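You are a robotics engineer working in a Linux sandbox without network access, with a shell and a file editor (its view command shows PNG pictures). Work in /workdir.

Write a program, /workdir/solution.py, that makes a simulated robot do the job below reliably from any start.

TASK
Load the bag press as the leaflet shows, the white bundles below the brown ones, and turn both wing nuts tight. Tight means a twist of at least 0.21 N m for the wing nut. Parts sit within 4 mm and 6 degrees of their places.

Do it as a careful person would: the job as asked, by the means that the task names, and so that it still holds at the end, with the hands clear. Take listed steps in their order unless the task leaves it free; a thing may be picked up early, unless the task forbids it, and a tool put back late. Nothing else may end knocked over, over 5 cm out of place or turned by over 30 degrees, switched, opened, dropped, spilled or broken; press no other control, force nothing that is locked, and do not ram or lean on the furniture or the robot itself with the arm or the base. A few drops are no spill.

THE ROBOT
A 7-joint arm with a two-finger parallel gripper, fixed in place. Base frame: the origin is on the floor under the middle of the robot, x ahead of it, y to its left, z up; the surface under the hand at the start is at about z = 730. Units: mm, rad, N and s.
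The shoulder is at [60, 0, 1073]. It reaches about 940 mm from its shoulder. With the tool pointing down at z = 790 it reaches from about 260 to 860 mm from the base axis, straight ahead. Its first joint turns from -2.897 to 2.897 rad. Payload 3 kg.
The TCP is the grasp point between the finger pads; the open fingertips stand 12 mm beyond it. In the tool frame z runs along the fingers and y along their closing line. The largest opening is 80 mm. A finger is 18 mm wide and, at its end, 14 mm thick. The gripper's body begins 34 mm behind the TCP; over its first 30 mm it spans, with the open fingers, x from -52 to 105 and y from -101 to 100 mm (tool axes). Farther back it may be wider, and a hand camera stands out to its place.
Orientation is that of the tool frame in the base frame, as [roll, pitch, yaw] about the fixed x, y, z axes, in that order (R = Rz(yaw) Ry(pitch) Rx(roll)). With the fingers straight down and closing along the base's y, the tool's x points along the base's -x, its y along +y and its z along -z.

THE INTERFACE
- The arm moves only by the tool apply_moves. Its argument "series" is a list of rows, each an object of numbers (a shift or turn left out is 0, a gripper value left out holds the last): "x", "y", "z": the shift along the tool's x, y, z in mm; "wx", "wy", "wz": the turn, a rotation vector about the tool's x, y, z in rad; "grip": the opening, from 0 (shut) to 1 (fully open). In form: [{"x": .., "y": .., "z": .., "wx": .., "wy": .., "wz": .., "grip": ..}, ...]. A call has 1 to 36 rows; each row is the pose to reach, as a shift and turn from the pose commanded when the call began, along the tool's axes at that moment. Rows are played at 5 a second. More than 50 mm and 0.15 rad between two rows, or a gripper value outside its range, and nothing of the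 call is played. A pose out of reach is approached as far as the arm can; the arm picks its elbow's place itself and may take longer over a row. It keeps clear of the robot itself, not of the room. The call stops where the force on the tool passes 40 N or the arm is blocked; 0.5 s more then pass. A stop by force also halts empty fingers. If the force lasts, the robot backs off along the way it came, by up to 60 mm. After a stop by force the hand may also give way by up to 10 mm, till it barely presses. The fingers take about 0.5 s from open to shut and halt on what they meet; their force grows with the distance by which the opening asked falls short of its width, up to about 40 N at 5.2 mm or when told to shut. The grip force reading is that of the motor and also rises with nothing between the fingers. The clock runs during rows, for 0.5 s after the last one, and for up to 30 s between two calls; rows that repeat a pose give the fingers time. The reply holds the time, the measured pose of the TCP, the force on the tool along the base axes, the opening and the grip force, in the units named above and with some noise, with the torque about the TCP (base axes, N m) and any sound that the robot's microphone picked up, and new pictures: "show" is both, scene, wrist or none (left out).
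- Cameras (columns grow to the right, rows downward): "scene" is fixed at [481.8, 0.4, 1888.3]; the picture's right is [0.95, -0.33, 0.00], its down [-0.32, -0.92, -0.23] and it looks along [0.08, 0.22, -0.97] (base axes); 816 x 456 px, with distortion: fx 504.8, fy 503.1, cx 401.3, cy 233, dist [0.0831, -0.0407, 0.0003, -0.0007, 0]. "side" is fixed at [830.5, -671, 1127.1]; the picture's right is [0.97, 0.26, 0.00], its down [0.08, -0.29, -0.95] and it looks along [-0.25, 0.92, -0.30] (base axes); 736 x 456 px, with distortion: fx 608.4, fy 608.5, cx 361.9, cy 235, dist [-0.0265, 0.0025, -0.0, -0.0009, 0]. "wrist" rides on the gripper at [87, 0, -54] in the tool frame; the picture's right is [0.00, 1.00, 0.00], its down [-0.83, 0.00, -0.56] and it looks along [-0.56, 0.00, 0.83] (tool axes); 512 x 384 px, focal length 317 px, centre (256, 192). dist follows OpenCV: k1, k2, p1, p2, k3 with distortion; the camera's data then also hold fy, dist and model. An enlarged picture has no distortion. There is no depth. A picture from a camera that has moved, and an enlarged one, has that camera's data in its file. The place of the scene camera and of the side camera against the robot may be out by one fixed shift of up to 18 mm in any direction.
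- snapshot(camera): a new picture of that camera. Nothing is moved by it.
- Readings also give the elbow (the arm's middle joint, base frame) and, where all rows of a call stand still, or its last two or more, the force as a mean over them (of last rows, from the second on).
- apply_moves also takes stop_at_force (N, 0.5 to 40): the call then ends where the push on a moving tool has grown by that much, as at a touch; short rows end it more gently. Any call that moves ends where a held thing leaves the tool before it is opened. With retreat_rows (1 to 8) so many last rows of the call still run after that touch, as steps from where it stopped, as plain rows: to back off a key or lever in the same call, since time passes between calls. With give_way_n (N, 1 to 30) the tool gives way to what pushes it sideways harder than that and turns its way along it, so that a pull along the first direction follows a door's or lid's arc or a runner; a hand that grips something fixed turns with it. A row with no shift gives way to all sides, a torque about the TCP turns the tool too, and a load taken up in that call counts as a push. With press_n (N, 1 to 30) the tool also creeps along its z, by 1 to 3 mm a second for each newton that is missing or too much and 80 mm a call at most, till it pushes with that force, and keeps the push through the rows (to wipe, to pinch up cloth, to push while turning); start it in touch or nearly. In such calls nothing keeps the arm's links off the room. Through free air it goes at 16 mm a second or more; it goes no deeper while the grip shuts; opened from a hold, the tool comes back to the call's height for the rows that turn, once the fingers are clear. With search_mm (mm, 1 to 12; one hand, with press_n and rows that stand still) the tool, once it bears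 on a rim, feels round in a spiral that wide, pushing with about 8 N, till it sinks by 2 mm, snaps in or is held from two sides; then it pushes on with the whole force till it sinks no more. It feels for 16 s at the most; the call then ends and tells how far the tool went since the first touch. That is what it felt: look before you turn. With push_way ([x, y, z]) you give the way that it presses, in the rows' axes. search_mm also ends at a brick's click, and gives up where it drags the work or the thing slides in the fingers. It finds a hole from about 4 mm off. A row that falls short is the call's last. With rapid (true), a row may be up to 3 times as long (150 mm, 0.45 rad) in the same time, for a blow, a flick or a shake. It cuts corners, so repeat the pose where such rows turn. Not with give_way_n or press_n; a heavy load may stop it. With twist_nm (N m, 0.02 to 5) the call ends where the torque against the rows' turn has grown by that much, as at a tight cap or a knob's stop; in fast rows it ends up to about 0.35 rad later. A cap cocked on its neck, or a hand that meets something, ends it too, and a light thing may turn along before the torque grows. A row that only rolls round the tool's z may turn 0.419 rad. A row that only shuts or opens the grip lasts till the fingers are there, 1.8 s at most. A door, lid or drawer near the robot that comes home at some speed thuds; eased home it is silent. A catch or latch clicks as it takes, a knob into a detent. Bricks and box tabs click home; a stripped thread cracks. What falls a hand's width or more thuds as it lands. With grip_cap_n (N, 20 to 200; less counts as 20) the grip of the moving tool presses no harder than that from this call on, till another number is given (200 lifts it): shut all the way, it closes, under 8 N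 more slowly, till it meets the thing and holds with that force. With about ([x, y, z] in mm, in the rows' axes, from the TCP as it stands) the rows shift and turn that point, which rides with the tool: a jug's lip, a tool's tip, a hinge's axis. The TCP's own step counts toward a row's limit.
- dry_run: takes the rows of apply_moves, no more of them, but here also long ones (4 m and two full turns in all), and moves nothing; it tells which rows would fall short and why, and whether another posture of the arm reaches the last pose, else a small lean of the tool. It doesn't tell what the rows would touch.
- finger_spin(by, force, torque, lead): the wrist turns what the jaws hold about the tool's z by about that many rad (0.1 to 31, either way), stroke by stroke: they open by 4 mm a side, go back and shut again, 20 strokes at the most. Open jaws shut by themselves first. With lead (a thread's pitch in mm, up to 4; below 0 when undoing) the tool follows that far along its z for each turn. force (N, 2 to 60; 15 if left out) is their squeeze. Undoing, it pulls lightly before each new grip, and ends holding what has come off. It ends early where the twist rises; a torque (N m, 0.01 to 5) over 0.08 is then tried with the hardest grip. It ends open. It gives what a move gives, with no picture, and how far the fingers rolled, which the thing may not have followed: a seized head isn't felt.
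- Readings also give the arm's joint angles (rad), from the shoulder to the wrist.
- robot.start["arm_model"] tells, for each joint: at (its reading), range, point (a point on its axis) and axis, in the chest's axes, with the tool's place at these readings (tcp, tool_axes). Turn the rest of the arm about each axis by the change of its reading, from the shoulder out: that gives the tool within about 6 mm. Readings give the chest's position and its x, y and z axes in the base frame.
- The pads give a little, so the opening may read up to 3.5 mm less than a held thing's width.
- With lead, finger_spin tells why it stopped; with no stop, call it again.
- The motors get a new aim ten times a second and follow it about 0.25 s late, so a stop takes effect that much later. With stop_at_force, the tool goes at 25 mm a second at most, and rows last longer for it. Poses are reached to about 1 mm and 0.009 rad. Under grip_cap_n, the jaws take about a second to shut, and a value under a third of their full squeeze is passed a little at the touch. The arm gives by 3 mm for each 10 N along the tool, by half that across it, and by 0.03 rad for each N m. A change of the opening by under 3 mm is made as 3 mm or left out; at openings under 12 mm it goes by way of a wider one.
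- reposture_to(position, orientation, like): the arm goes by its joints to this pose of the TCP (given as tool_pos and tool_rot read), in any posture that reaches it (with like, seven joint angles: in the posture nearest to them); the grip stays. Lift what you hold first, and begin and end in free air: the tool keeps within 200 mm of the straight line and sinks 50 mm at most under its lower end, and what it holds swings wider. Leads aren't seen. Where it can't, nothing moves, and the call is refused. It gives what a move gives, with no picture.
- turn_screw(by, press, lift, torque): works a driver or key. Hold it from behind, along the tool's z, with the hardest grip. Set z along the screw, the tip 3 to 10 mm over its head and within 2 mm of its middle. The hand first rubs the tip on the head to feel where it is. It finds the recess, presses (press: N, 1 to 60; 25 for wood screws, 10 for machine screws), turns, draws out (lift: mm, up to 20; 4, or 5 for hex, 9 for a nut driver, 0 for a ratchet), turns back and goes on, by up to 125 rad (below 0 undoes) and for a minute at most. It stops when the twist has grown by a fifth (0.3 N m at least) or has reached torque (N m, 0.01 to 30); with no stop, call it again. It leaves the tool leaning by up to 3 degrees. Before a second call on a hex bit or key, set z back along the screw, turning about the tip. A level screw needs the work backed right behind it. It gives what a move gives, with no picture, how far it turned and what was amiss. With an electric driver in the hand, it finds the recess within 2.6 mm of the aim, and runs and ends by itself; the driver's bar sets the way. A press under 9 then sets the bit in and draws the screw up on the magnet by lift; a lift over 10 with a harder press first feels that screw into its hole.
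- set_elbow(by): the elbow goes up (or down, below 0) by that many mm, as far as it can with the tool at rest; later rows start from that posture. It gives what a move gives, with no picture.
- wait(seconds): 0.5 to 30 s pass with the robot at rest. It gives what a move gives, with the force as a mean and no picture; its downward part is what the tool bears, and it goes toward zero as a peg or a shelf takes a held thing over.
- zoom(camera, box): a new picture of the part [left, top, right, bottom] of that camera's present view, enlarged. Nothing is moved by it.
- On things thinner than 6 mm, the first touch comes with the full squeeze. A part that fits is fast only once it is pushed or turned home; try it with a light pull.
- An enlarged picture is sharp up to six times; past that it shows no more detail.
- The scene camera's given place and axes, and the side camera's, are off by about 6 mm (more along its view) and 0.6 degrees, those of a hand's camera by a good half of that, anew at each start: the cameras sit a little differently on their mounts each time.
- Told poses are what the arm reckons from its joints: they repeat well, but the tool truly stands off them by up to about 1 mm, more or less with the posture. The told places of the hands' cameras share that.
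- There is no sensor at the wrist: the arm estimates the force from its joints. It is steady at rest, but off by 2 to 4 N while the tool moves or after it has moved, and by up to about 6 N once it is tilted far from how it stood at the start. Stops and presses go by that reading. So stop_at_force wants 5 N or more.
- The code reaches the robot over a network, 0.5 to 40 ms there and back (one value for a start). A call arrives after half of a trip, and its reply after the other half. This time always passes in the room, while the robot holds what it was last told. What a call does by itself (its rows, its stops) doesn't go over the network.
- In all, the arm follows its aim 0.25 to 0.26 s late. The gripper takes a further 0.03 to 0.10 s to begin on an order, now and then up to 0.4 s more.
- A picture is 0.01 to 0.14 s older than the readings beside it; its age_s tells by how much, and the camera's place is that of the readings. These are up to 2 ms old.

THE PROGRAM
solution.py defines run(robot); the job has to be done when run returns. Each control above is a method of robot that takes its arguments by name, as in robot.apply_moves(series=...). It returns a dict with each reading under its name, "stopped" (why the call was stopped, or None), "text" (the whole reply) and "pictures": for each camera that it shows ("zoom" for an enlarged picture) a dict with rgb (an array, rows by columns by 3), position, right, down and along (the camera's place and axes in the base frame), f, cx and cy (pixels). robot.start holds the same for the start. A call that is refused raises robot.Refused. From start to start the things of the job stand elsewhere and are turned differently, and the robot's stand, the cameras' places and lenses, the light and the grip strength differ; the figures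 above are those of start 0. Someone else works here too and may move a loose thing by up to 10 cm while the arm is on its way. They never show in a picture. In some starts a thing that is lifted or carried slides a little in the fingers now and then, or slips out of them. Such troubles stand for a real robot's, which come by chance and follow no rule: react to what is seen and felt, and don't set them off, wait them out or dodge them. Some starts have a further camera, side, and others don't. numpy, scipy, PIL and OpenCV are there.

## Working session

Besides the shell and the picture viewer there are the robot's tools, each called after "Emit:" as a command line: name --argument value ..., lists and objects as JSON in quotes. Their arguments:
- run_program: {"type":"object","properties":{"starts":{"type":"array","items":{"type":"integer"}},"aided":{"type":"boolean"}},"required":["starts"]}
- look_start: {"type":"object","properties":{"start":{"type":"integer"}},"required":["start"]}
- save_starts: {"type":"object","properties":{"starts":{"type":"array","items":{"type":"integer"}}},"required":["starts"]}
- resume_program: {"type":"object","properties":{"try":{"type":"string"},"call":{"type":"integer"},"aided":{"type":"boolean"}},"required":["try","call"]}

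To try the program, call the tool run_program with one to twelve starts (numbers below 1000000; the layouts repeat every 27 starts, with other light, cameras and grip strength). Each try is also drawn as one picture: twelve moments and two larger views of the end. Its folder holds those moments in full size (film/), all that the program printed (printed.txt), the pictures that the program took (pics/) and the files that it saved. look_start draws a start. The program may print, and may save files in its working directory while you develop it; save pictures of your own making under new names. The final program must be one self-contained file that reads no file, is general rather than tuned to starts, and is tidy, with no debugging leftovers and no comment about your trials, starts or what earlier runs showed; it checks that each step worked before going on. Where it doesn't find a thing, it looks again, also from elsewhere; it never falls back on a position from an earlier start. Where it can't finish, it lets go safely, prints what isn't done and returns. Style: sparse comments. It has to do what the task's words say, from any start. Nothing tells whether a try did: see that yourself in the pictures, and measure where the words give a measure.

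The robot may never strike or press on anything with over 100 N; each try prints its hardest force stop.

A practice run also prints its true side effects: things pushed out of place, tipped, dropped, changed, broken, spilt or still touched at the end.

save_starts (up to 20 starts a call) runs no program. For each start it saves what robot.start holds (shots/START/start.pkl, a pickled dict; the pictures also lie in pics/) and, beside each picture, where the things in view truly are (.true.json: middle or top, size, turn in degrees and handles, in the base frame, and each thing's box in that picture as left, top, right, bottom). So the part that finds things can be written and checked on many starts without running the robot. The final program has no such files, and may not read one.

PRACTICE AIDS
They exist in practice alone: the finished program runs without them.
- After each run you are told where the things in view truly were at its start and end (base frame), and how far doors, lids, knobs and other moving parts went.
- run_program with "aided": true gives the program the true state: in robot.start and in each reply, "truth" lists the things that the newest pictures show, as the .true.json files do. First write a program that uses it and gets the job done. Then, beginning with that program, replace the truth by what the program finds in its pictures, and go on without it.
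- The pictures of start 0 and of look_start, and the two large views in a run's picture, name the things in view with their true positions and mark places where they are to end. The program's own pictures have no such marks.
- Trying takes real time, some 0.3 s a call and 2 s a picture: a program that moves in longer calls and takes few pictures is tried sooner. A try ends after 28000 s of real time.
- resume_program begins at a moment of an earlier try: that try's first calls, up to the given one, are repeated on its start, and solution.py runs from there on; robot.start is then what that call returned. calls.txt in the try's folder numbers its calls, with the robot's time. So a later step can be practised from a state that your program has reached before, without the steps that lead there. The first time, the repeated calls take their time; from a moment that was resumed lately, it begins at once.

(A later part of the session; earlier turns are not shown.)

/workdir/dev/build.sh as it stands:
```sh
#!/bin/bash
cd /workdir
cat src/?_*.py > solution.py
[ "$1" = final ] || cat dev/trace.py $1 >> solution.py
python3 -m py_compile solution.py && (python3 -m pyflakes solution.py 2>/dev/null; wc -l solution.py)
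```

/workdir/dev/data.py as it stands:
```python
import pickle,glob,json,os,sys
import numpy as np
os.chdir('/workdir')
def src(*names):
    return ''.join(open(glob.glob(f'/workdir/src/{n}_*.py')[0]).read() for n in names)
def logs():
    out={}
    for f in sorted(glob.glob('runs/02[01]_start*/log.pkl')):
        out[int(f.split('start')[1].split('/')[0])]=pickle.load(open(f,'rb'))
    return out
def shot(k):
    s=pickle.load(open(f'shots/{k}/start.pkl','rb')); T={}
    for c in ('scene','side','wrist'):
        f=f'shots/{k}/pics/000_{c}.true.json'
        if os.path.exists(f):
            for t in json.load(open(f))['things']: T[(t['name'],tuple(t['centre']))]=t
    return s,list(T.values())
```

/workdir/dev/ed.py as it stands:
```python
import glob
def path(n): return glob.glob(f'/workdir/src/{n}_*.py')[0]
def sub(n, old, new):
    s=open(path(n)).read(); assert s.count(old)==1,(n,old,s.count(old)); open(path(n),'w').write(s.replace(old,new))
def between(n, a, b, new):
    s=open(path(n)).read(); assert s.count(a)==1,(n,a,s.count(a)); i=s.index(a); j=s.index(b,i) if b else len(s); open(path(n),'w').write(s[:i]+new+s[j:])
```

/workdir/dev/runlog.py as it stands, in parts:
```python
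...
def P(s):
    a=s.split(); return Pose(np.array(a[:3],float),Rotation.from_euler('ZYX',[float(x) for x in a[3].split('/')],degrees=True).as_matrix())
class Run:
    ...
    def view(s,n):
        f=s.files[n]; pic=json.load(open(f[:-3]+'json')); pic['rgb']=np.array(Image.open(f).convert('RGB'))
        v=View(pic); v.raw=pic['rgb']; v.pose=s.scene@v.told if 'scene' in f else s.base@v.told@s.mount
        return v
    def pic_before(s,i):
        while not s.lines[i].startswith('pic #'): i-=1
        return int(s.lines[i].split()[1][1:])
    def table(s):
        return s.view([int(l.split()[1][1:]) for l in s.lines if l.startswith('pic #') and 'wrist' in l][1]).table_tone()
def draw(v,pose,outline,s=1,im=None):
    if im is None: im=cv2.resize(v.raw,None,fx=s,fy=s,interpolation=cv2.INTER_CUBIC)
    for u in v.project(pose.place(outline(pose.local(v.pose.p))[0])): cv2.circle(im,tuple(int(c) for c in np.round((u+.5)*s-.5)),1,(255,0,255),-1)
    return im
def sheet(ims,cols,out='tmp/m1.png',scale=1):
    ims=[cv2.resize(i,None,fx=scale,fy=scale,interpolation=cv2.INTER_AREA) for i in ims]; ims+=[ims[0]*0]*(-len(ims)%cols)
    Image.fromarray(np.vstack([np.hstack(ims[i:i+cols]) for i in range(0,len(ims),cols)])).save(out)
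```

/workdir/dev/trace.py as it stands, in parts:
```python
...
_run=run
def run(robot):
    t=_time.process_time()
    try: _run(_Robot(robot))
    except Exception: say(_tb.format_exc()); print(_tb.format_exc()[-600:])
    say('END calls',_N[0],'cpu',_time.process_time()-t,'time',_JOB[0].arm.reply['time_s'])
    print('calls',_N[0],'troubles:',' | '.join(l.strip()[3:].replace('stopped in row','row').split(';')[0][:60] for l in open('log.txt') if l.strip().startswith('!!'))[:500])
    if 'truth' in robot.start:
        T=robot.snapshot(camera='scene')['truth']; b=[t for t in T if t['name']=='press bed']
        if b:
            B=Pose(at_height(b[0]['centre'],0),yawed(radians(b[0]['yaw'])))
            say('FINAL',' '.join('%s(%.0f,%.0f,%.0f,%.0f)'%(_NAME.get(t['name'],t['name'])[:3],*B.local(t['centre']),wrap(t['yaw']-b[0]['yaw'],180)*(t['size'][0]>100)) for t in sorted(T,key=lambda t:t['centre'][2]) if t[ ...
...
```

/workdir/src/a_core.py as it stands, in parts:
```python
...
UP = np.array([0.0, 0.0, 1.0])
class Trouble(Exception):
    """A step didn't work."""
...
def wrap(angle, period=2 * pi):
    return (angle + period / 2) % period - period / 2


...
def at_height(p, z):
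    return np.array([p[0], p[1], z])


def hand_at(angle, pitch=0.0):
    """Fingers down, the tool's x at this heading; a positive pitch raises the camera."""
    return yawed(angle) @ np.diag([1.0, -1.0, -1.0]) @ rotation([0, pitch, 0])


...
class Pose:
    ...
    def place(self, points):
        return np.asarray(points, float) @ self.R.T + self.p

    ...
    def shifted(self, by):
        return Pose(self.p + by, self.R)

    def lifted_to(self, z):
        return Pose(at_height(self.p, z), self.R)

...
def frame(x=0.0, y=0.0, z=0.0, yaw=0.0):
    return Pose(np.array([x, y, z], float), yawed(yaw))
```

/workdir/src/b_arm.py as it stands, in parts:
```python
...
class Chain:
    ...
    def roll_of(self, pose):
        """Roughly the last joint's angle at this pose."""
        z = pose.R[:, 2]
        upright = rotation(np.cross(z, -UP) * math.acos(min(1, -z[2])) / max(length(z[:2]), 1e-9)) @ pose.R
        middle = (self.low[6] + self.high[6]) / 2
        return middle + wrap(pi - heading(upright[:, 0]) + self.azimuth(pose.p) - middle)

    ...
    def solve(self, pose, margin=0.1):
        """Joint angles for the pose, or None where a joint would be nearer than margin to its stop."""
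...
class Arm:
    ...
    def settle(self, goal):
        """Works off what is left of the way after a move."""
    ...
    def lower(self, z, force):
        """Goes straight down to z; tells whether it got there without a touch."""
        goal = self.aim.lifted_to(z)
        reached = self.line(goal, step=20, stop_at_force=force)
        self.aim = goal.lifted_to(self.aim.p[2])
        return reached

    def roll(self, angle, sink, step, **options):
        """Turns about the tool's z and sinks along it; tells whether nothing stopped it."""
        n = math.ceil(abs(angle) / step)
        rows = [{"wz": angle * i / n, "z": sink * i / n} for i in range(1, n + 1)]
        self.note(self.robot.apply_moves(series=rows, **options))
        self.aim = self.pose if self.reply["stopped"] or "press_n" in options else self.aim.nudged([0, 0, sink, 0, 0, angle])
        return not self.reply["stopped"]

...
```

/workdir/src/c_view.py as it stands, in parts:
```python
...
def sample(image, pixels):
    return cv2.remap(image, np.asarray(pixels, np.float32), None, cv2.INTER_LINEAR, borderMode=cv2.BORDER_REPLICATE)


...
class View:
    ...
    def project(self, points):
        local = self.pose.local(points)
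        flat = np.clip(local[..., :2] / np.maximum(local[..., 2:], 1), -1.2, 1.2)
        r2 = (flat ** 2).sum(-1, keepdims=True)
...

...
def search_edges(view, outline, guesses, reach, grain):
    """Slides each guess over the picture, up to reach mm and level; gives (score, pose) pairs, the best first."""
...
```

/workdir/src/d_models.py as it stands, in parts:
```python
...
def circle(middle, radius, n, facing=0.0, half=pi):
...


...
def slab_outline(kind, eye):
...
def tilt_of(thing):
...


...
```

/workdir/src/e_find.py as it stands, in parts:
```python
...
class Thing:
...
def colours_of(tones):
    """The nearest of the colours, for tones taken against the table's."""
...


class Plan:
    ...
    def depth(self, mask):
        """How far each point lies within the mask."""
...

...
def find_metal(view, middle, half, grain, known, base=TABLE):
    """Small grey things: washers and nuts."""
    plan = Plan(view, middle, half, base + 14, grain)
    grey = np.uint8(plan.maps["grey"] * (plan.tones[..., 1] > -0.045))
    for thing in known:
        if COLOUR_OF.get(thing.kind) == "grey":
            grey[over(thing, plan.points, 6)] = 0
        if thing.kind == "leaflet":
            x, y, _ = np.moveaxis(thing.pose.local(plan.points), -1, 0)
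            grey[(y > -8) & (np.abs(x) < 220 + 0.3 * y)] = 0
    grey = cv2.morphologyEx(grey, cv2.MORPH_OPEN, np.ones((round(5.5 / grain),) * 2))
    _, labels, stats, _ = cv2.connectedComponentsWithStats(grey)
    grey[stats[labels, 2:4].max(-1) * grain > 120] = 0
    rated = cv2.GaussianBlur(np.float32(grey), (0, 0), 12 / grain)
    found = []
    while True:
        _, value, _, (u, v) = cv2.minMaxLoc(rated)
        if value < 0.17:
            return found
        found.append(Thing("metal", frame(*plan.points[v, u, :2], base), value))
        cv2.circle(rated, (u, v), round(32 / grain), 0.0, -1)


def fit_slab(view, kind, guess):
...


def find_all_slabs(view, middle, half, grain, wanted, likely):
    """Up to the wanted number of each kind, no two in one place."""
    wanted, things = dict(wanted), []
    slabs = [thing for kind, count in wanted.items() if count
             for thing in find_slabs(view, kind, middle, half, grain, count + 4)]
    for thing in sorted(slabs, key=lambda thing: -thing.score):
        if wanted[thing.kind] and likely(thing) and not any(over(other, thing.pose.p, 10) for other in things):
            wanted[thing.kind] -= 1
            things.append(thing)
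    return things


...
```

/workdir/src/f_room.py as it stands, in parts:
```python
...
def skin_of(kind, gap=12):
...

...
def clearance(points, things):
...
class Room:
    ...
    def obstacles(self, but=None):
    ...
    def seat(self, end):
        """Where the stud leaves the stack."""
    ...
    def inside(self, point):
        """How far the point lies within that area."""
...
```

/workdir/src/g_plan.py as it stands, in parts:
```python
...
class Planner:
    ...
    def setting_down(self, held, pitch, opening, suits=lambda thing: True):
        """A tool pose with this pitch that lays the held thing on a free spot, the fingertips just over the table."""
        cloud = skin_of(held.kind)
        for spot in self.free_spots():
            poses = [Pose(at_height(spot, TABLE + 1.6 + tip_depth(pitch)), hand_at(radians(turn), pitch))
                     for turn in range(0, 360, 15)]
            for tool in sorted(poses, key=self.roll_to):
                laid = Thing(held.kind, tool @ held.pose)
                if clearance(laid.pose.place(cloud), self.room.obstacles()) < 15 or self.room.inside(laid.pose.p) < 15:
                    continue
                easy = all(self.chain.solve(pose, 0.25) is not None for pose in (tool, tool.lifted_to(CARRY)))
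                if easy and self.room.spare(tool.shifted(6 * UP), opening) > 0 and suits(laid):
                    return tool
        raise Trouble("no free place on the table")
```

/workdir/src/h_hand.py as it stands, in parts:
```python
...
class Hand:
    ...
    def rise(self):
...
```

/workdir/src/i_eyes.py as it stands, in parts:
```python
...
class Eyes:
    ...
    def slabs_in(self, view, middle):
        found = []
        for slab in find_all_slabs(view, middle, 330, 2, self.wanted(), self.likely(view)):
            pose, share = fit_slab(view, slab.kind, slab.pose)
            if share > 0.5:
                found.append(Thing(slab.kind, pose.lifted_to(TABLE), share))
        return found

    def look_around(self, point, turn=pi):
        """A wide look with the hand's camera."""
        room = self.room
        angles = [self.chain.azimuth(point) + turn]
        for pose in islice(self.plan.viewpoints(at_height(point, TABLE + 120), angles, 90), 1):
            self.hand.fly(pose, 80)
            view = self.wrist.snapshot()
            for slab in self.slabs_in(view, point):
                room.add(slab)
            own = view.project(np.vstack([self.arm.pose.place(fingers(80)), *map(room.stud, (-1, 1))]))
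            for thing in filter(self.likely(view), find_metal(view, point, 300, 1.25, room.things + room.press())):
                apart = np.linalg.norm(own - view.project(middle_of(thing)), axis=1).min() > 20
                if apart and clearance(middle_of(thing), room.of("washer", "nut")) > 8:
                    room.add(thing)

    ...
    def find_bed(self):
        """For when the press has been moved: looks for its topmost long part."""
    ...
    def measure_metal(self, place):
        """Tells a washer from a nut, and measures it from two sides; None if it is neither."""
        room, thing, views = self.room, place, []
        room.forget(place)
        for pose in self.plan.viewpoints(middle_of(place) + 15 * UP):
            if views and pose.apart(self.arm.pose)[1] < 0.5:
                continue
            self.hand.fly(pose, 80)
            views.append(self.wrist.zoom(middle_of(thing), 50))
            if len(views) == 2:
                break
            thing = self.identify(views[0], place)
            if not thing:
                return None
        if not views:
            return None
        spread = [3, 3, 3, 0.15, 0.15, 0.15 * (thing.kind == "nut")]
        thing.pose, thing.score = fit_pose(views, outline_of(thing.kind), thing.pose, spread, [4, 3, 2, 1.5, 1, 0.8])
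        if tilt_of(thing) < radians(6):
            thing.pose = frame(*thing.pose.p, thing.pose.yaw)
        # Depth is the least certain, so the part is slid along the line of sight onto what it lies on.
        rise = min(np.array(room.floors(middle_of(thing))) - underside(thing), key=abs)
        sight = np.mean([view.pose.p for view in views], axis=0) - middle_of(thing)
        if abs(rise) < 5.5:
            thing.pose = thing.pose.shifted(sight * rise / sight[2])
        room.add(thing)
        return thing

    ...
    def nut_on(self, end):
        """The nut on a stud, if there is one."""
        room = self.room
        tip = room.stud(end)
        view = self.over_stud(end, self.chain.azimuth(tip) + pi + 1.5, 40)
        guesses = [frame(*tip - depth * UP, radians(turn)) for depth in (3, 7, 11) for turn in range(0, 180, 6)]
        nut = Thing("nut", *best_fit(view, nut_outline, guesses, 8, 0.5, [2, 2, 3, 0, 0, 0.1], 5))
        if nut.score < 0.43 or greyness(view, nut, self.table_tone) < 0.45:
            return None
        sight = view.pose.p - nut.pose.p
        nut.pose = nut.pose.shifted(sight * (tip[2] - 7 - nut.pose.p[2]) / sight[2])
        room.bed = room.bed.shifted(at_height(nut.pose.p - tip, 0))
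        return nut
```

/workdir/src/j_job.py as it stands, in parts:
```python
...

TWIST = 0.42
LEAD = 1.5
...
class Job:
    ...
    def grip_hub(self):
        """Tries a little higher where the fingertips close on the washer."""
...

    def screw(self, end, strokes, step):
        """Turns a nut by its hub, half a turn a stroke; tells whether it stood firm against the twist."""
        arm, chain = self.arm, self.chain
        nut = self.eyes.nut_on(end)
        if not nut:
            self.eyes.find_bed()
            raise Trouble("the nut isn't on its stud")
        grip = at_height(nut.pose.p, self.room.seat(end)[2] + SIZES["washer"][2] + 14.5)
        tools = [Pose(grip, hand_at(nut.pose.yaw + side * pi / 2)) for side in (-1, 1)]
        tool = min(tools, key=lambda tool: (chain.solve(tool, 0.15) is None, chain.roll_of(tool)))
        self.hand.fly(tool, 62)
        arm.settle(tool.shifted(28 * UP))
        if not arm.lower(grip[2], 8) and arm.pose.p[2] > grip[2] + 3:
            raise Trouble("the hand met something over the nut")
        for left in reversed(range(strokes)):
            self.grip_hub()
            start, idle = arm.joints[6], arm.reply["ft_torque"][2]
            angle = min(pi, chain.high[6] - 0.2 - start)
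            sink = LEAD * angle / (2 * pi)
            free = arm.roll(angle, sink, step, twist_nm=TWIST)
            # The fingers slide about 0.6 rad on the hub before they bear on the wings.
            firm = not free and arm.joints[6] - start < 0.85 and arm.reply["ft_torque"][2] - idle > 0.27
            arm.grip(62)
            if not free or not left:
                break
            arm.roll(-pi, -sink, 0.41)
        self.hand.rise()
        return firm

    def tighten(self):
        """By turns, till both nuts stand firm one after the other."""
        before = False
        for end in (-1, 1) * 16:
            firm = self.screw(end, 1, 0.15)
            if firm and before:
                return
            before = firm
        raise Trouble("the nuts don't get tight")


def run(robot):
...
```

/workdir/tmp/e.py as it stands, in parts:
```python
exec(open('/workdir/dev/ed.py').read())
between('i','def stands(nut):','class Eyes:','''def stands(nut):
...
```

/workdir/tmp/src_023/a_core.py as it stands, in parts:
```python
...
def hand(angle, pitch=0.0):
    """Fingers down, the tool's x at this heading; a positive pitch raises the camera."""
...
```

View /workdir/tmp/m1.png

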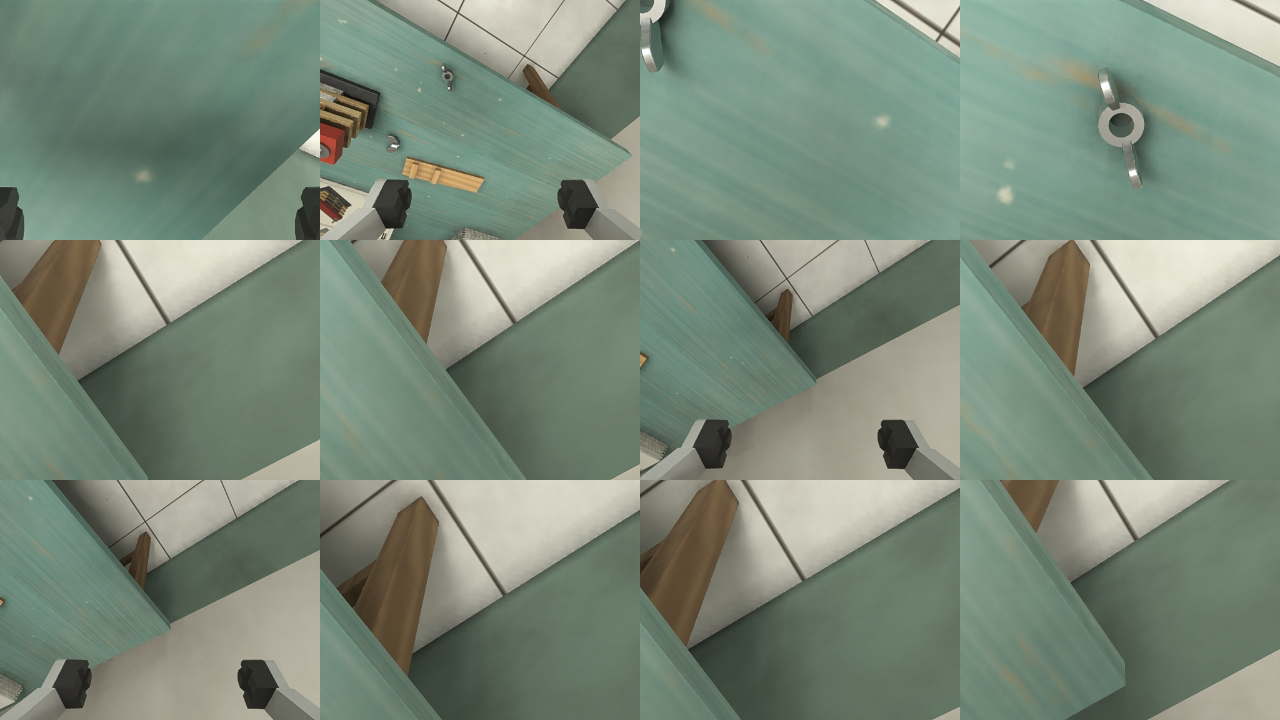

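```bash
cd /workdir; cat > /tmp/e1.py <<'E'
exec(open('/workdir/dev/ed.py').read())
sub('e','''    grey[stats[labels, 2:4].max(-1) * grain > 120] = 0
''','''    cut_off = np.unique(labels[plan.depth(np.pad(plan.seen[1:-1, 1:-1], 1)) < 8])
    grey[(stats[labels, 2:4].max(-1) * grain > 120) | np.isin(labels, cut_off)] = 0
''')
sub('e','''        found.append(Thing("metal", frame(*plan.points[v, u, :2], base), value))
''','''        if value < 0.75:
            found.append(Thing("metal", frame(*plan.points[v, u, :2], base), value))
''')
sub('e','''def find_all_slabs(''','''def refit_slab(view, kind, guess):
    """The same, with a wider search where the first fit is poor."""
    first = fit_slab(view, kind, guess)
    if first[1] > 0.6:
        return first
    guesses = [guess @ frame(yaw=radians(turn)) for turn in range(-12, 13, 2)]
    second = fit_slab(view, kind, search_edges(view, lambda eye: slab_outline(kind, eye), guesses, 16, 1.5)[0][1])
    return max(first, second, key=lambda pair: pair[1])


def find_all_slabs(''')
sub('i','''            pose, share = fit_slab(view, slab.kind, slab.pose)
            if share > 0.5:
                found''','''            pose, share = refit_slab(view, slab.kind, slab.pose)
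            if share > 0.5:
                found''')
sub('i','''        if tilt_of(thing) < radians(6):
''','''        if thing.score < 0.48:
            return None
        if tilt_of(thing) < radians(6):
''')
sub('i','(tip[2] - 7 - nut','(tip[2] - 9 - nut')
sub('g','''                if clearance(laid.pose.place(cloud), self.room.obstacles()) < 15 or self.room.inside(laid.pose.p) < 15:
                    continue
''','''                within = min(map(self.room.inside, laid.pose.place(corners)))
                if within < 5 or clearance(laid.pose.place(cloud), self.room.obstacles()) < 15:
                    continue
''')
sub('g','''        cloud = skin_of(held.kind)
''','''        cloud, corners = skin_of(held.kind), skin_of(held.kind, 300)
''')
sub('j','''            room.add(slab)
            return False''','''            room.add(Thing(kind, slab.pose.lifted_to(room.seat(0)[2] + 1)))
            return False''')
sub('j','TWIST = 0.42','TWIST = 0.8')
between('j','    def screw(self, end, strokes, step):','def run(robot)','''    def screw(self, end, strokes, step):
        """Turns a nut by its hub, half a turn a stroke; tells whether it stood firm against the twist."""
        arm, chain = self.arm, self.chain
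        nut = self.eyes.nut_on(end)
        if not nut:
            self.eyes.find_bed()
            raise Trouble("the nut isn't on its stud")
        grip = at_height(nut.pose.p, self.room.seat(end)[2] + SIZES["washer"][2] + 14.5)
        tools = [Pose(grip, hand_at(nut.pose.yaw + side * pi / 2)) for side in (-1, 1)]
        tool = min(tools, key=lambda tool: (chain.solve(tool, 0.15) is None, chain.roll_of(tool)))
        self.hand.fly(tool, 62)
        arm.settle(tool.shifted(28 * UP))
        if not arm.lower(grip[2], 8) and arm.pose.p[2] > grip[2] + 3:
            raise Trouble("the hand met something over the nut")
        for left in reversed(range(strokes)):
            self.grip_hub()
            start = arm.joints[6]
            angle = min(pi, chain.high[6] - 0.2 - start)
            sink = LEAD * angle / (2 * pi)
            free = arm.roll(angle, sink, step, twist_nm=TWIST)
            rolled = arm.joints[6] - start
            arm.grip(62)
            if not free or not left:
                break
            arm.roll(-pi, -sink, 0.41)
        self.hand.rise()
        # The fingers may slide on the hub till they bear on the wings, so only a look tells if the nut turned.
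        after = not free and rolled < 1.2 and self.eyes.nut_on(end)
        return bool(after) and abs(wrap(after.pose.yaw - nut.pose.yaw, pi)) < radians(4)

    def tighten(self):
        """By turns, till both nuts stand firm one after the other."""
        before = False
        for end in (-1, 1) * 14:
            firm = self.screw(end, 1, 0.15)
            if firm and before:
                return
            before = firm
        raise Trouble("the nuts don't get tight")


''')
E
python3 /tmp/e1.py; dev/build.sh; grep -h STOP runs/029_start6/log.txt
```

```text
1974 solution.py
    STOP #275 stopped in row 3: the force on the tool passed its limit at 40 N (the readings are from after the stop); the commanded pose is now the measured one
```

Emit:
run_program --starts '[12,26,16,13,25,9]'

```text
start 12: the program ran to its end; ended at 1094 s after 758 calls; force stops 0; side effects: none; picture: runs/031_start12/film.png
truly, at the start (base frame, mm): press bed middle [535.0, 412.0, 801.0], turned -44.0 degrees; white bag bundle middle [550.0, 701.0, 738.0], turned -9.0 degrees; press board middle [637.0, 233.0, 735.0], turned 43.0 degrees; white bag bundle middle [400.0, 345.0, 738.0], turned 122.0 degrees; press board middle [704.0, 170.0, 735.0], turned 42.0 degrees; brown bag bundle middle [339.0, 483.0, 738.0], turned 42.0 degrees; press board middle [822.0, 30.0, 735.0], turned 5.0 degrees; brown bag bundle middle [171.0, 641.0, 738.0], turned 43.0 degrees; press beam middle [652.0, 478.0, 741.0], turned -43.0 degrees; washer middle [429.0, 639.0, 748.0], turned -45.0 degrees; washer middle [467.0, 600.0, 748.0], turned -45.0 degrees; wing nut middle [309.0, 606.0, 739.0], turned 85.0 degrees; wing nut middle [227.0, 496.0, 739.0], turned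 143.0 degrees
truly, at the end (base frame, mm): press bed middle [535.0, 412.0, 801.0], turned -44.0 degrees; white bag bundle middle [535.0, 413.0, 777.0], turned -45.0 degrees; press board middle [535.0, 413.0, 764.0], turned 136.0 degrees; white bag bundle middle [536.0, 413.0, 752.0], turned 135.0 degrees; press board middle [536.0, 413.0, 789.0], turned 136.0 degrees; brown bag bundle middle [535.0, 414.0, 802.0], turned -45.0 degrees; press board middle [536.0, 412.0, 815.0], turned -44.0 degrees; brown bag bundle middle [535.0, 413.0, 827.0], turned -45.0 degrees; press beam middle [536.0, 413.0, 846.0], turned -44.0 degrees; washer middle [458.0, 488.0, 859.0], turned -61.0 degrees; washer middle [613.0, 337.0, 859.0], turned -66.0 degrees; wing nut middle [613.0, 336.0, 874.0], turned -85.0 degrees; wing nut middle [458.0, 487.0, 874.0], turned -16.0 degrees
calls 758 troubles: check the board isn't where it was | take row 5: the held thing left the tool

start 26: the program ran to its end; ended at 1041 s after 694 calls; force stops 0; side effects: none; picture: runs/031_start26/film.png
truly, at the start (base frame, mm): press bed middle [455.0, 450.0, 801.0], turned 140.0 degrees; white bag bundle middle [182.0, 609.0, 738.0], turned 47.0 degrees; press board middle [551.0, 283.0, 735.0], turned 44.0 degrees; white bag bundle middle [340.0, 368.0, 738.0], turned -65.0 degrees; press board middle [644.0, 263.0, 735.0], turned 46.0 degrees; brown bag bundle middle [229.0, 498.0, 738.0], turned 47.0 degrees; press board middle [699.0, 112.0, 735.0], turned 60.0 degrees; brown bag bundle middle [63.0, 670.0, 738.0], turned 79.0 degrees; press beam middle [537.0, 543.0, 741.0], turned -39.0 degrees; washer middle [329.0, 662.0, 748.0], turned -56.0 degrees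; washer middle [360.0, 616.0, 748.0], turned -56.0 degrees; wing nut middle [493.0, 767.0, 739.0], turned -27.0 degrees; wing nut middle [182.0, 777.0, 739.0], turned -61.0 degrees; washer rest middle [318.0, 678.0, 738.0], turned -56.0 degrees
truly, at the end (base frame, mm): press bed middle [455.0, 449.0, 801.0], turned 140.0 degrees; white bag bundle middle [457.0, 449.0, 776.0], turned -40.0 degrees; press board middle [455.0, 450.0, 764.0], turned -40.0 degrees; white bag bundle middle [457.0, 450.0, 751.0], turned -39.0 degrees; press board middle [457.0, 450.0, 789.0], turned 140.0 degrees; brown bag bundle middle [457.0, 449.0, 802.0], turned -40.0 degrees; press board middle [457.0, 450.0, 815.0], turned 140.0 degrees; brown bag bundle middle [457.0, 449.0, 827.0], turned -40.0 degrees; press beam middle [457.0, 449.0, 846.0], turned -40.0 degrees; washer middle [373.0, 519.0, 859.0], turned -71.0 degrees; washer middle [539.0, 380.0, 859.0], turned -88.0 degrees; wing nut middle [538.0, 380.0, 874.0], turned 152.0 degrees; wing nut middle [373.0, 518.0, 874.0], turned -164.0 degrees
calls 694 troubles:

start 16: the program ran to its end; ended at 1349 s after 865 calls; force stops 4, the hardest at 40 N; side effects: none; picture: runs/031_start16/film.png
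truly, at the start (base frame, mm): press bed middle [415.0, 333.0, 801.0], turned -37.0 degrees; white bag bundle middle [415.0, 709.0, 738.0], turned 113.0 degrees; press board middle [545.0, 186.0, 735.0], turned 42.0 degrees; white bag bundle middle [259.0, 282.0, 738.0], turned 104.0 degrees; press board middle [597.0, 120.0, 735.0], turned 44.0 degrees; brown bag bundle middle [225.0, 451.0, 738.0], turned 47.0 degrees; press board middle [743.0, 71.0, 735.0], turned 70.0 degrees; brown bag bundle middle [24.0, 656.0, 738.0], turned -111.0 degrees; press beam middle [494.0, 426.0, 741.0], turned -47.0 degrees; washer middle [272.0, 583.0, 748.0], turned -45.0 degrees; washer middle [311.0, 545.0, 748.0], turned -45.0 degrees; wing nut middle [154.0, 564.0, 739.0], turned -162.0 degrees; wing nut middle [199.0, 730.0, 739.0], turned 120.0 degrees; washer rest middle [258.0, 598.0, 738.0], turned -45.0 degrees
truly, at the end (base frame, mm): press bed middle [415.0, 333.0, 801.0], turned -37.0 degrees; white bag bundle middle [416.0, 335.0, 776.0], turned 143.0 degrees; press board middle [416.0, 332.0, 764.0], turned -37.0 degrees; white bag bundle middle [414.0, 333.0, 751.0], turned 143.0 degrees; press board middle [415.0, 334.0, 789.0], turned 143.0 degrees; brown bag bundle middle [416.0, 333.0, 828.0], turned -37.0 degrees; press board middle [415.0, 334.0, 815.0], turned 144.0 degrees; brown bag bundle middle [415.0, 334.0, 802.0], turned 143.0 degrees; press beam middle [416.0, 334.0, 846.0], turned -37.0 degrees; washer middle [502.0, 269.0, 859.0], turned -86.0 degrees; washer middle [328.0, 398.0, 859.0], turned -42.0 degrees; wing nut middle [328.0, 397.0, 874.0], turned 125.0 degrees; wing nut middle [502.0, 269.0, 874.0], turned 82.0 degrees
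calls 865 troubles: take row 4: the held thing left the tool | check the board isn't where it was | drag row 1: the force on the tool passed its limit at 40 N ( | take row 4: the held thing left the tool

start 13: the program ran to its end; ended at 1272 s after 863 calls; force stops 0; side effects: none; picture: runs/031_start13/film.png
truly, at the start (base frame, mm): press bed middle [402.0, 498.0, 801.0], turned -40.0 degrees; white bag bundle middle [135.0, 611.0, 738.0], turned 47.0 degrees; press board middle [558.0, 340.0, 735.0], turned 40.0 degrees; white bag bundle middle [357.0, 371.0, 738.0], turned 133.0 degrees; press board middle [603.0, 259.0, 735.0], turned 45.0 degrees; brown bag bundle middle [193.0, 552.0, 738.0], turned 49.0 degrees; press board middle [808.0, 234.0, 735.0], turned -94.0 degrees; brown bag bundle middle [-10.0, 771.0, 738.0], turned 0.0 degrees; press beam middle [522.0, 583.0, 741.0], turned -61.0 degrees; washer middle [272.0, 725.0, 748.0], turned -45.0 degrees; washer middle [311.0, 686.0, 748.0], turned -45.0 degrees; wing nut middle [383.0, 736.0, 739.0], turned -138.0 degrees; wing nut middle [38.0, 631.0, 739.0], turned 109.0 degrees; washer rest middle [258.0, 739.0, 738.0], turned -45.0 degrees
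truly, at the end (base frame, mm): press bed middle [402.0, 498.0, 801.0], turned -40.0 degrees; white bag bundle middle [402.0, 499.0, 776.0], turned -41.0 degrees; press board middle [402.0, 498.0, 764.0], turned 139.0 degrees; white bag bundle middle [403.0, 499.0, 751.0], turned 140.0 degrees; press board middle [402.0, 498.0, 815.0], turned 139.0 degrees; brown bag bundle middle [403.0, 497.0, 802.0], turned -41.0 degrees; press board middle [402.0, 497.0, 789.0], turned -41.0 degrees; brown bag bundle middle [401.0, 499.0, 828.0], turned -41.0 degrees; press beam middle [403.0, 498.0, 846.0], turned -41.0 degrees; washer middle [320.0, 568.0, 859.0], turned -62.0 degrees; washer middle [484.0, 427.0, 859.0], turned -76.0 degrees; wing nut middle [484.0, 427.0, 874.0], turned 66.0 degrees; wing nut middle [320.0, 568.0, 874.0], turned 135.0 degrees
calls 863 troubles: take row 4: the held thing left the tool | set_down row 5: the held thing left the tool | check the nut isn't where it was | set_down row 9: the held thing left the tool

start 25: the program ran to its end; ended at 1090 s after 749 calls; force stops 0; side effects: none; picture: runs/031_start25/film.png
truly, at the start (base frame, mm): press bed middle [529.0, 331.0, 801.0], turned -50.0 degrees; white bag bundle middle [277.0, 469.0, 738.0], turned 47.0 degrees; press board middle [675.0, 180.0, 735.0], turned -128.0 degrees; white bag bundle middle [432.0, 233.0, 738.0], turned -35.0 degrees; press board middle [741.0, 58.0, 735.0], turned 67.0 degrees; brown bag bundle middle [364.0, 434.0, 738.0], turned 41.0 degrees; press board middle [906.0, -14.0, 735.0], turned -134.0 degrees; brown bag bundle middle [214.0, 570.0, 738.0], turned 31.0 degrees; press beam middle [637.0, 485.0, 741.0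], turned 166.0 degrees; washer middle [397.0, 587.0, 748.0], turned -48.0 degrees; washer middle [434.0, 546.0, 748.0], turned -48.0 degrees; wing nut middle [541.0, 672.0, 739.0], turned 165.0 degrees; wing nut middle [463.0, 662.0, 739.0], turned 44.0 degrees; washer rest middle [384.0, 601.0, 738.0], turned -48.0 degrees
truly, at the end (base frame, mm): press bed middle [529.0, 330.0, 801.0], turned -50.0 degrees; white bag bundle middle [530.0, 331.0, 776.0], turned -51.0 degrees; press board middle [530.0, 331.0, 789.0], turned -51.0 degrees; white bag bundle middle [530.0, 331.0, 752.0], turned -51.0 degrees; press board middle [529.0, 331.0, 764.0], turned 130.0 degrees; brown bag bundle middle [532.0, 331.0, 802.0], turned -51.0 degrees; press board middle [530.0, 331.0, 815.0], turned -50.0 degrees; brown bag bundle middle [530.0, 330.0, 827.0], turned -50.0 degrees; press beam middle [530.0, 331.0, 846.0], turned 130.0 degrees; washer middle [598.0, 248.0, 859.0], turned -80.0 degrees; washer middle [461.0, 414.0, 859.0], turned -64.0 degrees; wing nut middle [461.0, 414.0, 874.0], turned 30.0 degrees; wing nut middle [598.0, 247.0, 874.0], turned -43.0 degrees
calls 749 troubles: check the brown bundle isn't where it was | screw the nut isn't on its stud

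start 9: the program ran to its end; ended at 1029 s after 717 calls; force stops 0; side effects: none; picture: runs/031_start9/film.png
truly, at the start (base frame, mm): press bed middle [449.0, 385.0, 801.0], turned -40.0 degrees; white bag bundle middle [154.0, 588.0, 738.0], turned -39.0 degrees; press board middle [626.0, 267.0, 735.0], turned 47.0 degrees; white bag bundle middle [356.0, 319.0, 738.0], turned 126.0 degrees; press board middle [694.0, 183.0, 735.0], turned 36.0 degrees; brown bag bundle middle [249.0, 491.0, 738.0], turned 43.0 degrees; press board middle [849.0, 118.0, 735.0], turned 64.0 degrees; brown bag bundle middle [127.0, 751.0, 738.0], turned -55.0 degrees; press beam middle [574.0, 542.0, 741.0], turned -47.0 degrees; washer middle [343.0, 654.0, 748.0], turned -45.0 degrees; washer middle [382.0, 615.0, 748.0], turned -45.0 degrees; wing nut middle [419.0, 643.0, 739.0], turned 22.0 degrees; wing nut middle [413.0, 733.0, 739.0], turned 62.0 degrees
truly, at the end (base frame, mm): press bed middle [449.0, 384.0, 801.0], turned -40.0 degrees; white bag bundle middle [448.0, 385.0, 776.0], turned -40.0 degrees; press board middle [449.0, 385.0, 764.0], turned 140.0 degrees; white bag bundle middle [451.0, 383.0, 751.0], turned 140.0 degrees; press board middle [450.0, 385.0, 789.0], turned 140.0 degrees; brown bag bundle middle [449.0, 385.0, 802.0], turned -40.0 degrees; press board middle [450.0, 385.0, 815.0], turned 140.0 degrees; brown bag bundle middle [450.0, 385.0, 827.0], turned -40.0 degrees; press beam middle [451.0, 384.0, 846.0], turned -40.0 degrees; washer middle [367.0, 455.0, 859.0], turned -61.0 degrees; washer middle [532.0, 315.0, 859.0], turned -76.0 degrees; wing nut middle [367.0, 454.0, 874.0], turned 26.0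 degrees; wing nut middle [532.0, 314.0, 874.0], turned -35.0 degrees
calls 717 troubles:
```

```bash
cd /workdir; cp -r src tmp/src_031; dev/lg 031_start16 'drag|STOP|key|lower 7[56][0-9].[0-9]* 6' 210 | head -40; echo; dev/lg 031_start25 | grep -B12 -A12 "isn't on" | cut -c1-150
```

```text
STOP #80 stopped in row 4: the held thing left the tool; the commanded pose is now the measured one
= drag board<542.5 183.3 730.0 44.1>0.97 -> [<542.5 183.3 752.0 h-105.9/0.0> [[-15.5, 7.0, 0.0] [-26.7, 2.7, 0.0]]]
> drag board<542.5 183.3 730.0 44.1>0.97 <542.5 183.3 752.0 h-105.9/0.0> [[-15.5, 7.0, 0.0] [-26.7, 2.7, 0.0]] #97
= drag white bundle<414.8 709.0 730.0 113.4>0.69 -> [<414.8 709.0 758.0 h143.4/0.0> [[-5.4, -10.7, 0.0] [-21.5, -16.1, 0.0]]]
> drag white bundle<414.8 709.0 730.0 113.4>0.69 <414.8 709.0 758.0 h143.4/0.0> [[-5.4, -10.7, 0.0] [-21.5, -16.1, 0.0]] #143
= lower 755.00 6 -> False <414.3 709.3 758.2 h143.5/0.3> F [-0.8, 0.0, 0.6] T -0.15 op 0.00 2: the force on the tool chang
= drag brown bundle<225.6 451.2 730.0 47.7>0.76 -> [<225.6 451.2 758.0 h137.7/0.0> [[-4.1, -11.3, 0.0] [-8.3, -22.5, 0.0]]]
> drag brown bundle<225.6 451.2 730.0 47.7>0.76 <225.6 451.2 758.0 h137.7/0.0> [[-4.1, -11.3, 0.0] [-8.3, -22.5, 0.0]] #301
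= lower 755.00 6 -> False <225.9 451.0 757.8 h138.0/0.1> F [-0.9, 0.8, 0.3] T -0.25 op 0.00 2: the force on the tool chang
= drag beam<493.9 425.8 730.0 132.9>0.93 -> [<498.0 429.6 765.9 h42.9/15.0> [[-8.4, 8.6, 0.0] [-8.2, 25.5, 0.0] [-8.1, 42.5, 0.0] [-7.9, 59.5, 0.0] +9]]
> drag beam<493.9 425.8 730.0 132.9>0.93 <498.0 429.6 765.9 h42.9/15.0> [[-8.4, 8.6, 0.0] [-8.2, 25.5, 0.0] [-8.1, 42.5, 0.0] [-7.9, 59.5, 0.0] +9] #342
= lower 762.92 6 -> False <497.5 430.5 767.9 h43.2/15.0> F [-0.6, 0.1, 0.4] T -0.05 op 0.00 2: the force on the tool passe
STOP #347 stopped in row 1: the force on the tool passed its limit at 40 N (the readings are from after the stop); the commanded pose is now the measured one
STOP #348 stopped in row 1: the force on the tool passed its limit at 40 N (the readings are from after the stop); the commanded pose is now the measured one
!! drag stopped in row 1: the force on the tool passed its limit at 40 N (the readings are from after the stop); the commanded pose is now the measured one
= drag beam<494.0 425.8 730.0 132.9>0.94 -> [<498.1 429.6 765.9 h42.9/15.0> [[-8.4, 8.6, 0.0] [-8.2, 25.5, 0.0] [-8.1, 42.5, 0.0] [-7.9, 59.5, 0.0] +9]]
> drag beam<494.0 425.8 730.0 132.9>0.94 <498.1 429.6 765.9 h42.9/15.0> [[-8.4, 8.6, 0.0] [-8.2, 25.5, 0.0] [-8.1, 42.5, 0.0] [-7.9, 59.5, 0.0] +9] #361
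= lower 762.92 6 -> False <496.9 430.1 766.5 h43.2/14.9> F [-0.8, 0.5, -1.3] T -0.16 op 0.00 2: the force on the tool passe
= drag beam<450.5 518.6 730.0 132.9>0.93 -> [<450.5 518.6 764.0 h-167.1/0.0> [[-9.6, 7.2, 0.0] [-19.2, 14.4, 0.0] [-21.5, 31.2, 0.0] [-31.1, 38.5, 0.0] +2]]
> drag beam<450.5 518.6 730.0 132.9>0.93 <450.5 518.6 764.0 h-167.1/0.0> [[-9.6, 7.2, 0.0] [-19.2, 14.4, 0.0] [-21.5, 31.2, 0.0] [-31.1, 38.5, 0.0] +2] #379
= lower 761.00 6 -> False <450.1 520.2 764.1 h-167.1/0.4> F [0.3, 0.4, 1.4] T -0.06 op 0.00 2: the force on the tool chang
STOP #479 stopped in row 4: the held thing left the tool; the commanded pose is now the measured one

< screw False
. best_fit [<598.0 245.6 869.7 100.6> 0.64]
. greyness 1.00
= nut_on -1 -> nut<597.4 247.1 862.9 100.6>0.64
> put_nut 1 #485
. best_fit [<465.8 413.6 869.7 46.7> 0.44]
. greyness 1.00
= nut_on 1 -> nut<464.9 414.9 862.9 46.7>0.44
> screw 1 5 0.40 #488
. best_fit [<465.6 414.7 869.5 48.5> 0.40]
= nut_on 1
= find_bed <528.4 330.7 729.9 129.9>
!! screw the nut isn't on its stud
> recover #492
= grip 80 -> 80.00 <559.1 300.5 1158.2 h-50.3/-0.1> F [1.6, -0.7, 0.6] T 0.02 op 80.00 
. best_fit [<465.5 414.2 870.6 46.2> 0.42]
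= nut_on 1
> put_nut 1 #495
. best_fit [<465.6 414.4 869.7 46.5> 0.42]
= nut_on 1
> start_nut 1 #497
. fit_stud 0.94
= stud_tip 1 5.41 -> [459.8, 413.5, 871.9]
> stand_nut #499
= look_around [559.4, 300.2, 730.0] metal<543.9 671.5 730.0 0.0>0.51 metal<526.4 644.0 730.0 0.0>0.20
```

```bash
cd /workdir; for s in 12 26 16 13 25 9; do echo "== $s: nut_on shares (found / not):" $(grep -A3 'best_fit' runs/031_start$s/log.txt | grep -E 'best_fit|= nut_on' | paste - - | sed -E 's/.*best_fit \[<[^>]*> ([0-9.]+)\].*-> (nut|None).*/\1\2/; s/nut//; s/None/x/' | tr '\n' ' '); done; dev/lg 031_start9 | awk '/> tighten/{f=1} f' | grep -E 'roll|= nut_on|< screw' | cut -c1-130 | tail -22
```

```text
== 12: nut_on shares (found / not): 0.27x 0.57 0.56 0.27x 0.27x 0.28x 0.54 0.58 0.55 0.56 0.57 0.56 0.59 0.59 0.59 0.59 0.58 0.58 0.58 0.59 0.56 0.57
== 26: nut_on shares (found / not): 0.31x 0.56 0.59 0.27x 0.56 0.55 0.58 0.54 0.58 0.58 0.56 0.57 0.56 0.60 0.58 0.58 0.60 0.61
== 16: nut_on shares (found / not): 0.37x 0.55 0.58 0.39x 0.57 0.58 0.58 0.57 0.58 0.58 0.57 0.58 0.57 0.60 0.60 0.59 0.60 0.61 0.59 0.58
== 13: nut_on shares (found / not): 0.25x 0.25x 0.25x 0.26x 0.25x 0.26x 0.27x 0.26x 0.26x 0.56 0.55 0.29x 0.57 0.56 0.57 0.56 0.58 0.54 0.58 0.53 0.56 0.55 0.58 0.55 0.56 0.57 0.59
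== 25: nut_on shares (found / not): 0.39x 0.59 0.64 0.44 0.40x 0.42x 0.42x 0.59 0.63 0.63 0.66 0.64 0.65 0.67 0.63 0.63 0.63 0.66 0.63 0.64 0.66
== 9: nut_on shares (found / not): 0.37x 0.58 0.59 0.41x 0.60 0.62 0.54 0.62 0.62 0.58 0.61 0.59 0.56 0.64 0.60 0.62 0.62 0.63
= roll 3.14 0.75 0.15 -> True <365.5 454.6 877.7 h-141.7/-0.1> F [0.0, -0.1, 1.4] T 0.08 op 17.50 
< screw False
= nut_on -1 -> nut<531.1 314.9 862.9 108.6>0.61
= roll 3.14 0.75 0.15 -> True <530.3 315.1 877.5 h-161.6/0.0> F [-3.3, 0.6, 0.9] T 0.10 op 17.50 
< screw False
= nut_on 1 -> nut<366.1 454.1 862.9 128.8>0.59
= roll 3.14 0.75 0.15 -> True <366.0 454.5 877.8 h-141.3/-0.0> F [-0.8, 3.2, -1.1] T 0.10 op 17.50 
< screw False
= nut_on -1 -> nut<531.2 314.3 862.9 108.3>0.56
= roll 3.14 0.75 0.15 -> True <531.3 315.1 878.0 h-161.2/0.3> F [-3.0, 0.9, -0.6] T 0.29 op 17.70 
< screw False
= nut_on 1 -> nut<366.9 453.9 862.9 129.9>0.64
= roll 3.14 0.75 0.15 -> False <366.1 453.9 878.0 h-101.3/0.2> F [1.6, 0.4, -0.7] T 0.67 op 17.90 19: the torque grew by the amo
< screw False
= nut_on -1 -> nut<532.1 313.7 862.9 144.8>0.60
= roll 2.28 0.55 0.15 -> False <531.1 314.7 879.1 h-162.4/0.0> F [0.4, 0.9, -1.7] T 0.65 op 17.70 7: the torque grew by the amou
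= nut_on -1 -> nut<532.0 313.8 862.9 144.9>0.62
< screw True
= nut_on 1 -> nut<367.0 453.3 862.9 26.3>0.62
= roll 2.92 0.70 0.15 -> False <366.2 454.0 878.8 h-102.6/0.1> F [-1.2, 1.9, 0.1] T 1.00 op 18.10 7: the torque grew by the amou
= nut_on 1 -> nut<366.6 453.3 862.9 26.3>0.63
< screw True
```

```bash
cd /workdir; cat src/a_core.py > solution.py; cat >> solution.py <<'E'
def tool_pose(reading):
    return Pose(np.array(reading["tool_pos"], float), Rotation.from_euler("xyz", reading["tool_rot"]).as_matrix())
def run(robot):
    r=robot.start; aim=tool_pose(r); p0=aim.p.copy(); p0[2]=762.7
    def go(sh,g=None,**k):
        nonlocal aim
        goal=p0+sh; d=(goal-aim.p)@aim.R; row=dict(x=d[0],y=d[1],z=d[2])
        if g is not None: row['grip']=g/80
        r=robot.apply_moves(series=[row]*2,**k)
        aim=tool_pose(r) if r['stopped'] else Pose(goal,aim.R)
        return 'X' if r['stopped'] and '40 N' in r['stopped'] else '%.0f'%r['force'][2]
    for g in (0,16,0,16,0,16):
        go([0,0,18]); go([0,0,18],g); o=[go([0,0,0],stop_at_force=6)]
        o+=[go([x,0,0]) for x in (0,-1,-3,0,1,4,8,4,0)]
        print(g,' '.join(o))
E
```

```text
(no output)
```

Emit:
resume_program --try "025_start6" --call 274

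```text
start 6: the program ran to its end; ended at 492 s after 72 calls; force stops 4, the hardest at 40 N; side effects: bp beam is still touched; picture: runs/032_start6/film.png
truly, at the start (base frame, mm): press bed middle [511.0, 425.0, 801.0], turned -40.0 degrees; white bag bundle middle [246.0, 573.0, 738.0], turned 47.0 degrees; press board middle [627.0, 262.0, 735.0], turned 47.0 degrees; white bag bundle middle [411.0, 340.0, 738.0], turned -60.0 degrees; press board middle [711.0, 230.0, 735.0], turned 45.0 degrees; brown bag bundle middle [308.0, 505.0, 738.0], turned 47.0 degrees; press board middle [846.0, 136.0, 735.0], turned -97.0 degrees; brown bag bundle middle [127.0, 650.0, 738.0], turned -16.0 degrees; press beam middle [454.0, 750.0, 741.0], turned -42.0 degrees; washer middle [358.0, 716.0, 748.0], turned -36.0 degrees; washer middle [402.0, 683.0, 748.0], turned -36.0 degrees; wing nut middle [186.0, 727.0, 739.0], turned -139.0 degrees; wing nut middle [416.0, 597.0, 739.0], turned -32.0 degrees
truly, at the end (base frame, mm): press bed middle [511.0, 425.0, 801.0], turned -40.0 degrees; white bag bundle middle [511.0, 425.0, 777.0], turned -40.0 degrees; press board middle [511.0, 425.0, 764.0], turned -40.0 degrees; white bag bundle middle [513.0, 425.0, 752.0], turned -39.0 degrees; press board middle [511.0, 425.0, 790.0], turned 140.0 degrees; brown bag bundle middle [510.0, 425.0, 803.0], turned -40.0 degrees; press board middle [511.0, 424.0, 816.0], turned -40.0 degrees; brown bag bundle middle [511.0, 424.0, 829.0], turned -39.0 degrees; press beam middle [532.0, 679.0, 741.0], turned -41.0 degrees; washer middle [358.0, 716.0, 748.0], turned -36.0 degrees; washer middle [402.0, 683.0, 748.0], turned -36.0 degrees; wing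 nut middle [186.0, 727.0, 739.0], turned -139.0 degrees; wing nut middle [416.0, 597.0, 739.0], turned -32.0 degrees; leaflet middle [713.0, 735.0, 863.0], turned -46.0 degrees; washer rest middle [342.0, 727.0, 738.0], turned -36.0 degrees
0 3 6 5 5 7 7 7 6 5 10
16 1 5 6 6 7 7 7 8 7 6
0 2 X 4 8 4 4 5 5 3 5
16 0 X 5 7 7 6 7 8 6 6
0 1 5 7 7 7 7 8 6 6 6
16 X X 5 6 6 5 6 5 5 4
```

```bash
cd /workdir; cat > dev/t_nz.py <<'E'
exec(open('/workdir/dev/runlog.py').read())
W=np.array([(0,s*y,z) for s in(-1,1) for y,z in((16,13),(18,16),(20,19),(22,22))],float)
for name in sorted(glob.glob('runs/031_start*')):
    r=Run(name[5:]); tt=r.table(); o=[]
    for i,l in enumerate(r.lines):
        if l.startswith('. best_fit'):
            pose=P(re.findall(r'<([^<>]*)>',l)[0]); v=r.view(r.pic_before(i))
            c=colours_of(sample(v.tones,v.project(pose.place(W))[None])-tt)
            o.append('%s:%d'%(l[-3:-1],c['grey'].sum()))
    print(name[9:],' '.join(o))
E
python3 dev/t_nz.py
```

```text
start12 27:0 57:3 56:4 27:0 27:1 28:2 54:3 58:4 55:3 56:4 57:4 56:4 59:4 59:4 59:5 59:4 58:5 58:5 58:3 59:4 56:5 57:5
start13 25:0 25:0 25:0 26:0 25:0 26:0 27:1 26:0 26:0 56:3 55:4 29:0 57:3 56:4 57:4 56:4 58:4 54:4 58:4 53:4 56:4 55:4 58:4 55:8 56:8 57:4 59:4
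start16 37:1 55:2 58:4 39:0 57:3 58:4 58:4 57:3 58:4 58:4 57:4 58:3 57:4 60:4 60:3 59:5 60:5 61:6 59:5 58:4
start25 39:0 59:4 64:4 44:2 40:0 42:2 42:2 59:3 63:4 63:4 66:4 64:4 65:4 67:5 63:4 63:5 63:4 66:4 63:4 64:8 66:8
start26 31:0 56:2 59:2 27:1 56:3 55:3 58:2 54:3 58:2 58:3 56:2 57:3 56:3 60:3 58:3 58:3 60:7 61:7
start9 37:0 58:4 59:4 41:0 60:4 62:4 54:4 62:4 62:5 58:4 61:4 59:5 56:5 64:5 60:4 62:4 62:8 63:8
```

```bash
cd /workdir; cat > dev/t_nz2.py <<'E'
exec(open('/workdir/dev/runlog.py').read())
W=np.array([(0,s*y,z) for s in(-1,1) for y,z in((16,13),(18,16),(20,19),(22,22))],float)
ims=[]
for name,ks in (('031_start25',(2,3,9)),('031_start26',(1,5,12))):
    r=Run(name); I=[i for i,l in enumerate(r.lines) if l.startswith('. best_fit')]
    for k in ks:
        i=I[k]; pose=P(re.findall(r'<([^<>]*)>',r.lines[i])[0]); v=r.view(r.pic_before(i)); im=draw(v,pose,nut_outline)
        for u in v.project(pose.place(W)): cv2.circle(im,tuple(int(c) for c in u),3,(0,255,0),-1)
        h,w=im.shape[:2]; ims.append(cv2.resize(im[:,(w-h)//2:(w+h)//2],(400,400),interpolation=cv2.INTER_AREA)); print(pose.p,im.shape)
sheet(ims,3)
E
python3 dev/t_nz2.py
```

```text
[598.  245.6 869.7] (384, 512, 3)
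[465.8 413.6 869.7] (384, 512, 3)
[597.8 245.9 869. ] (384, 512, 3)
[538.7 379.3 868.4] (384, 512, 3)
[373.1 517.2 868.1] (384, 512, 3)
[538.3 378.2 865. ] (384, 512, 3)
```

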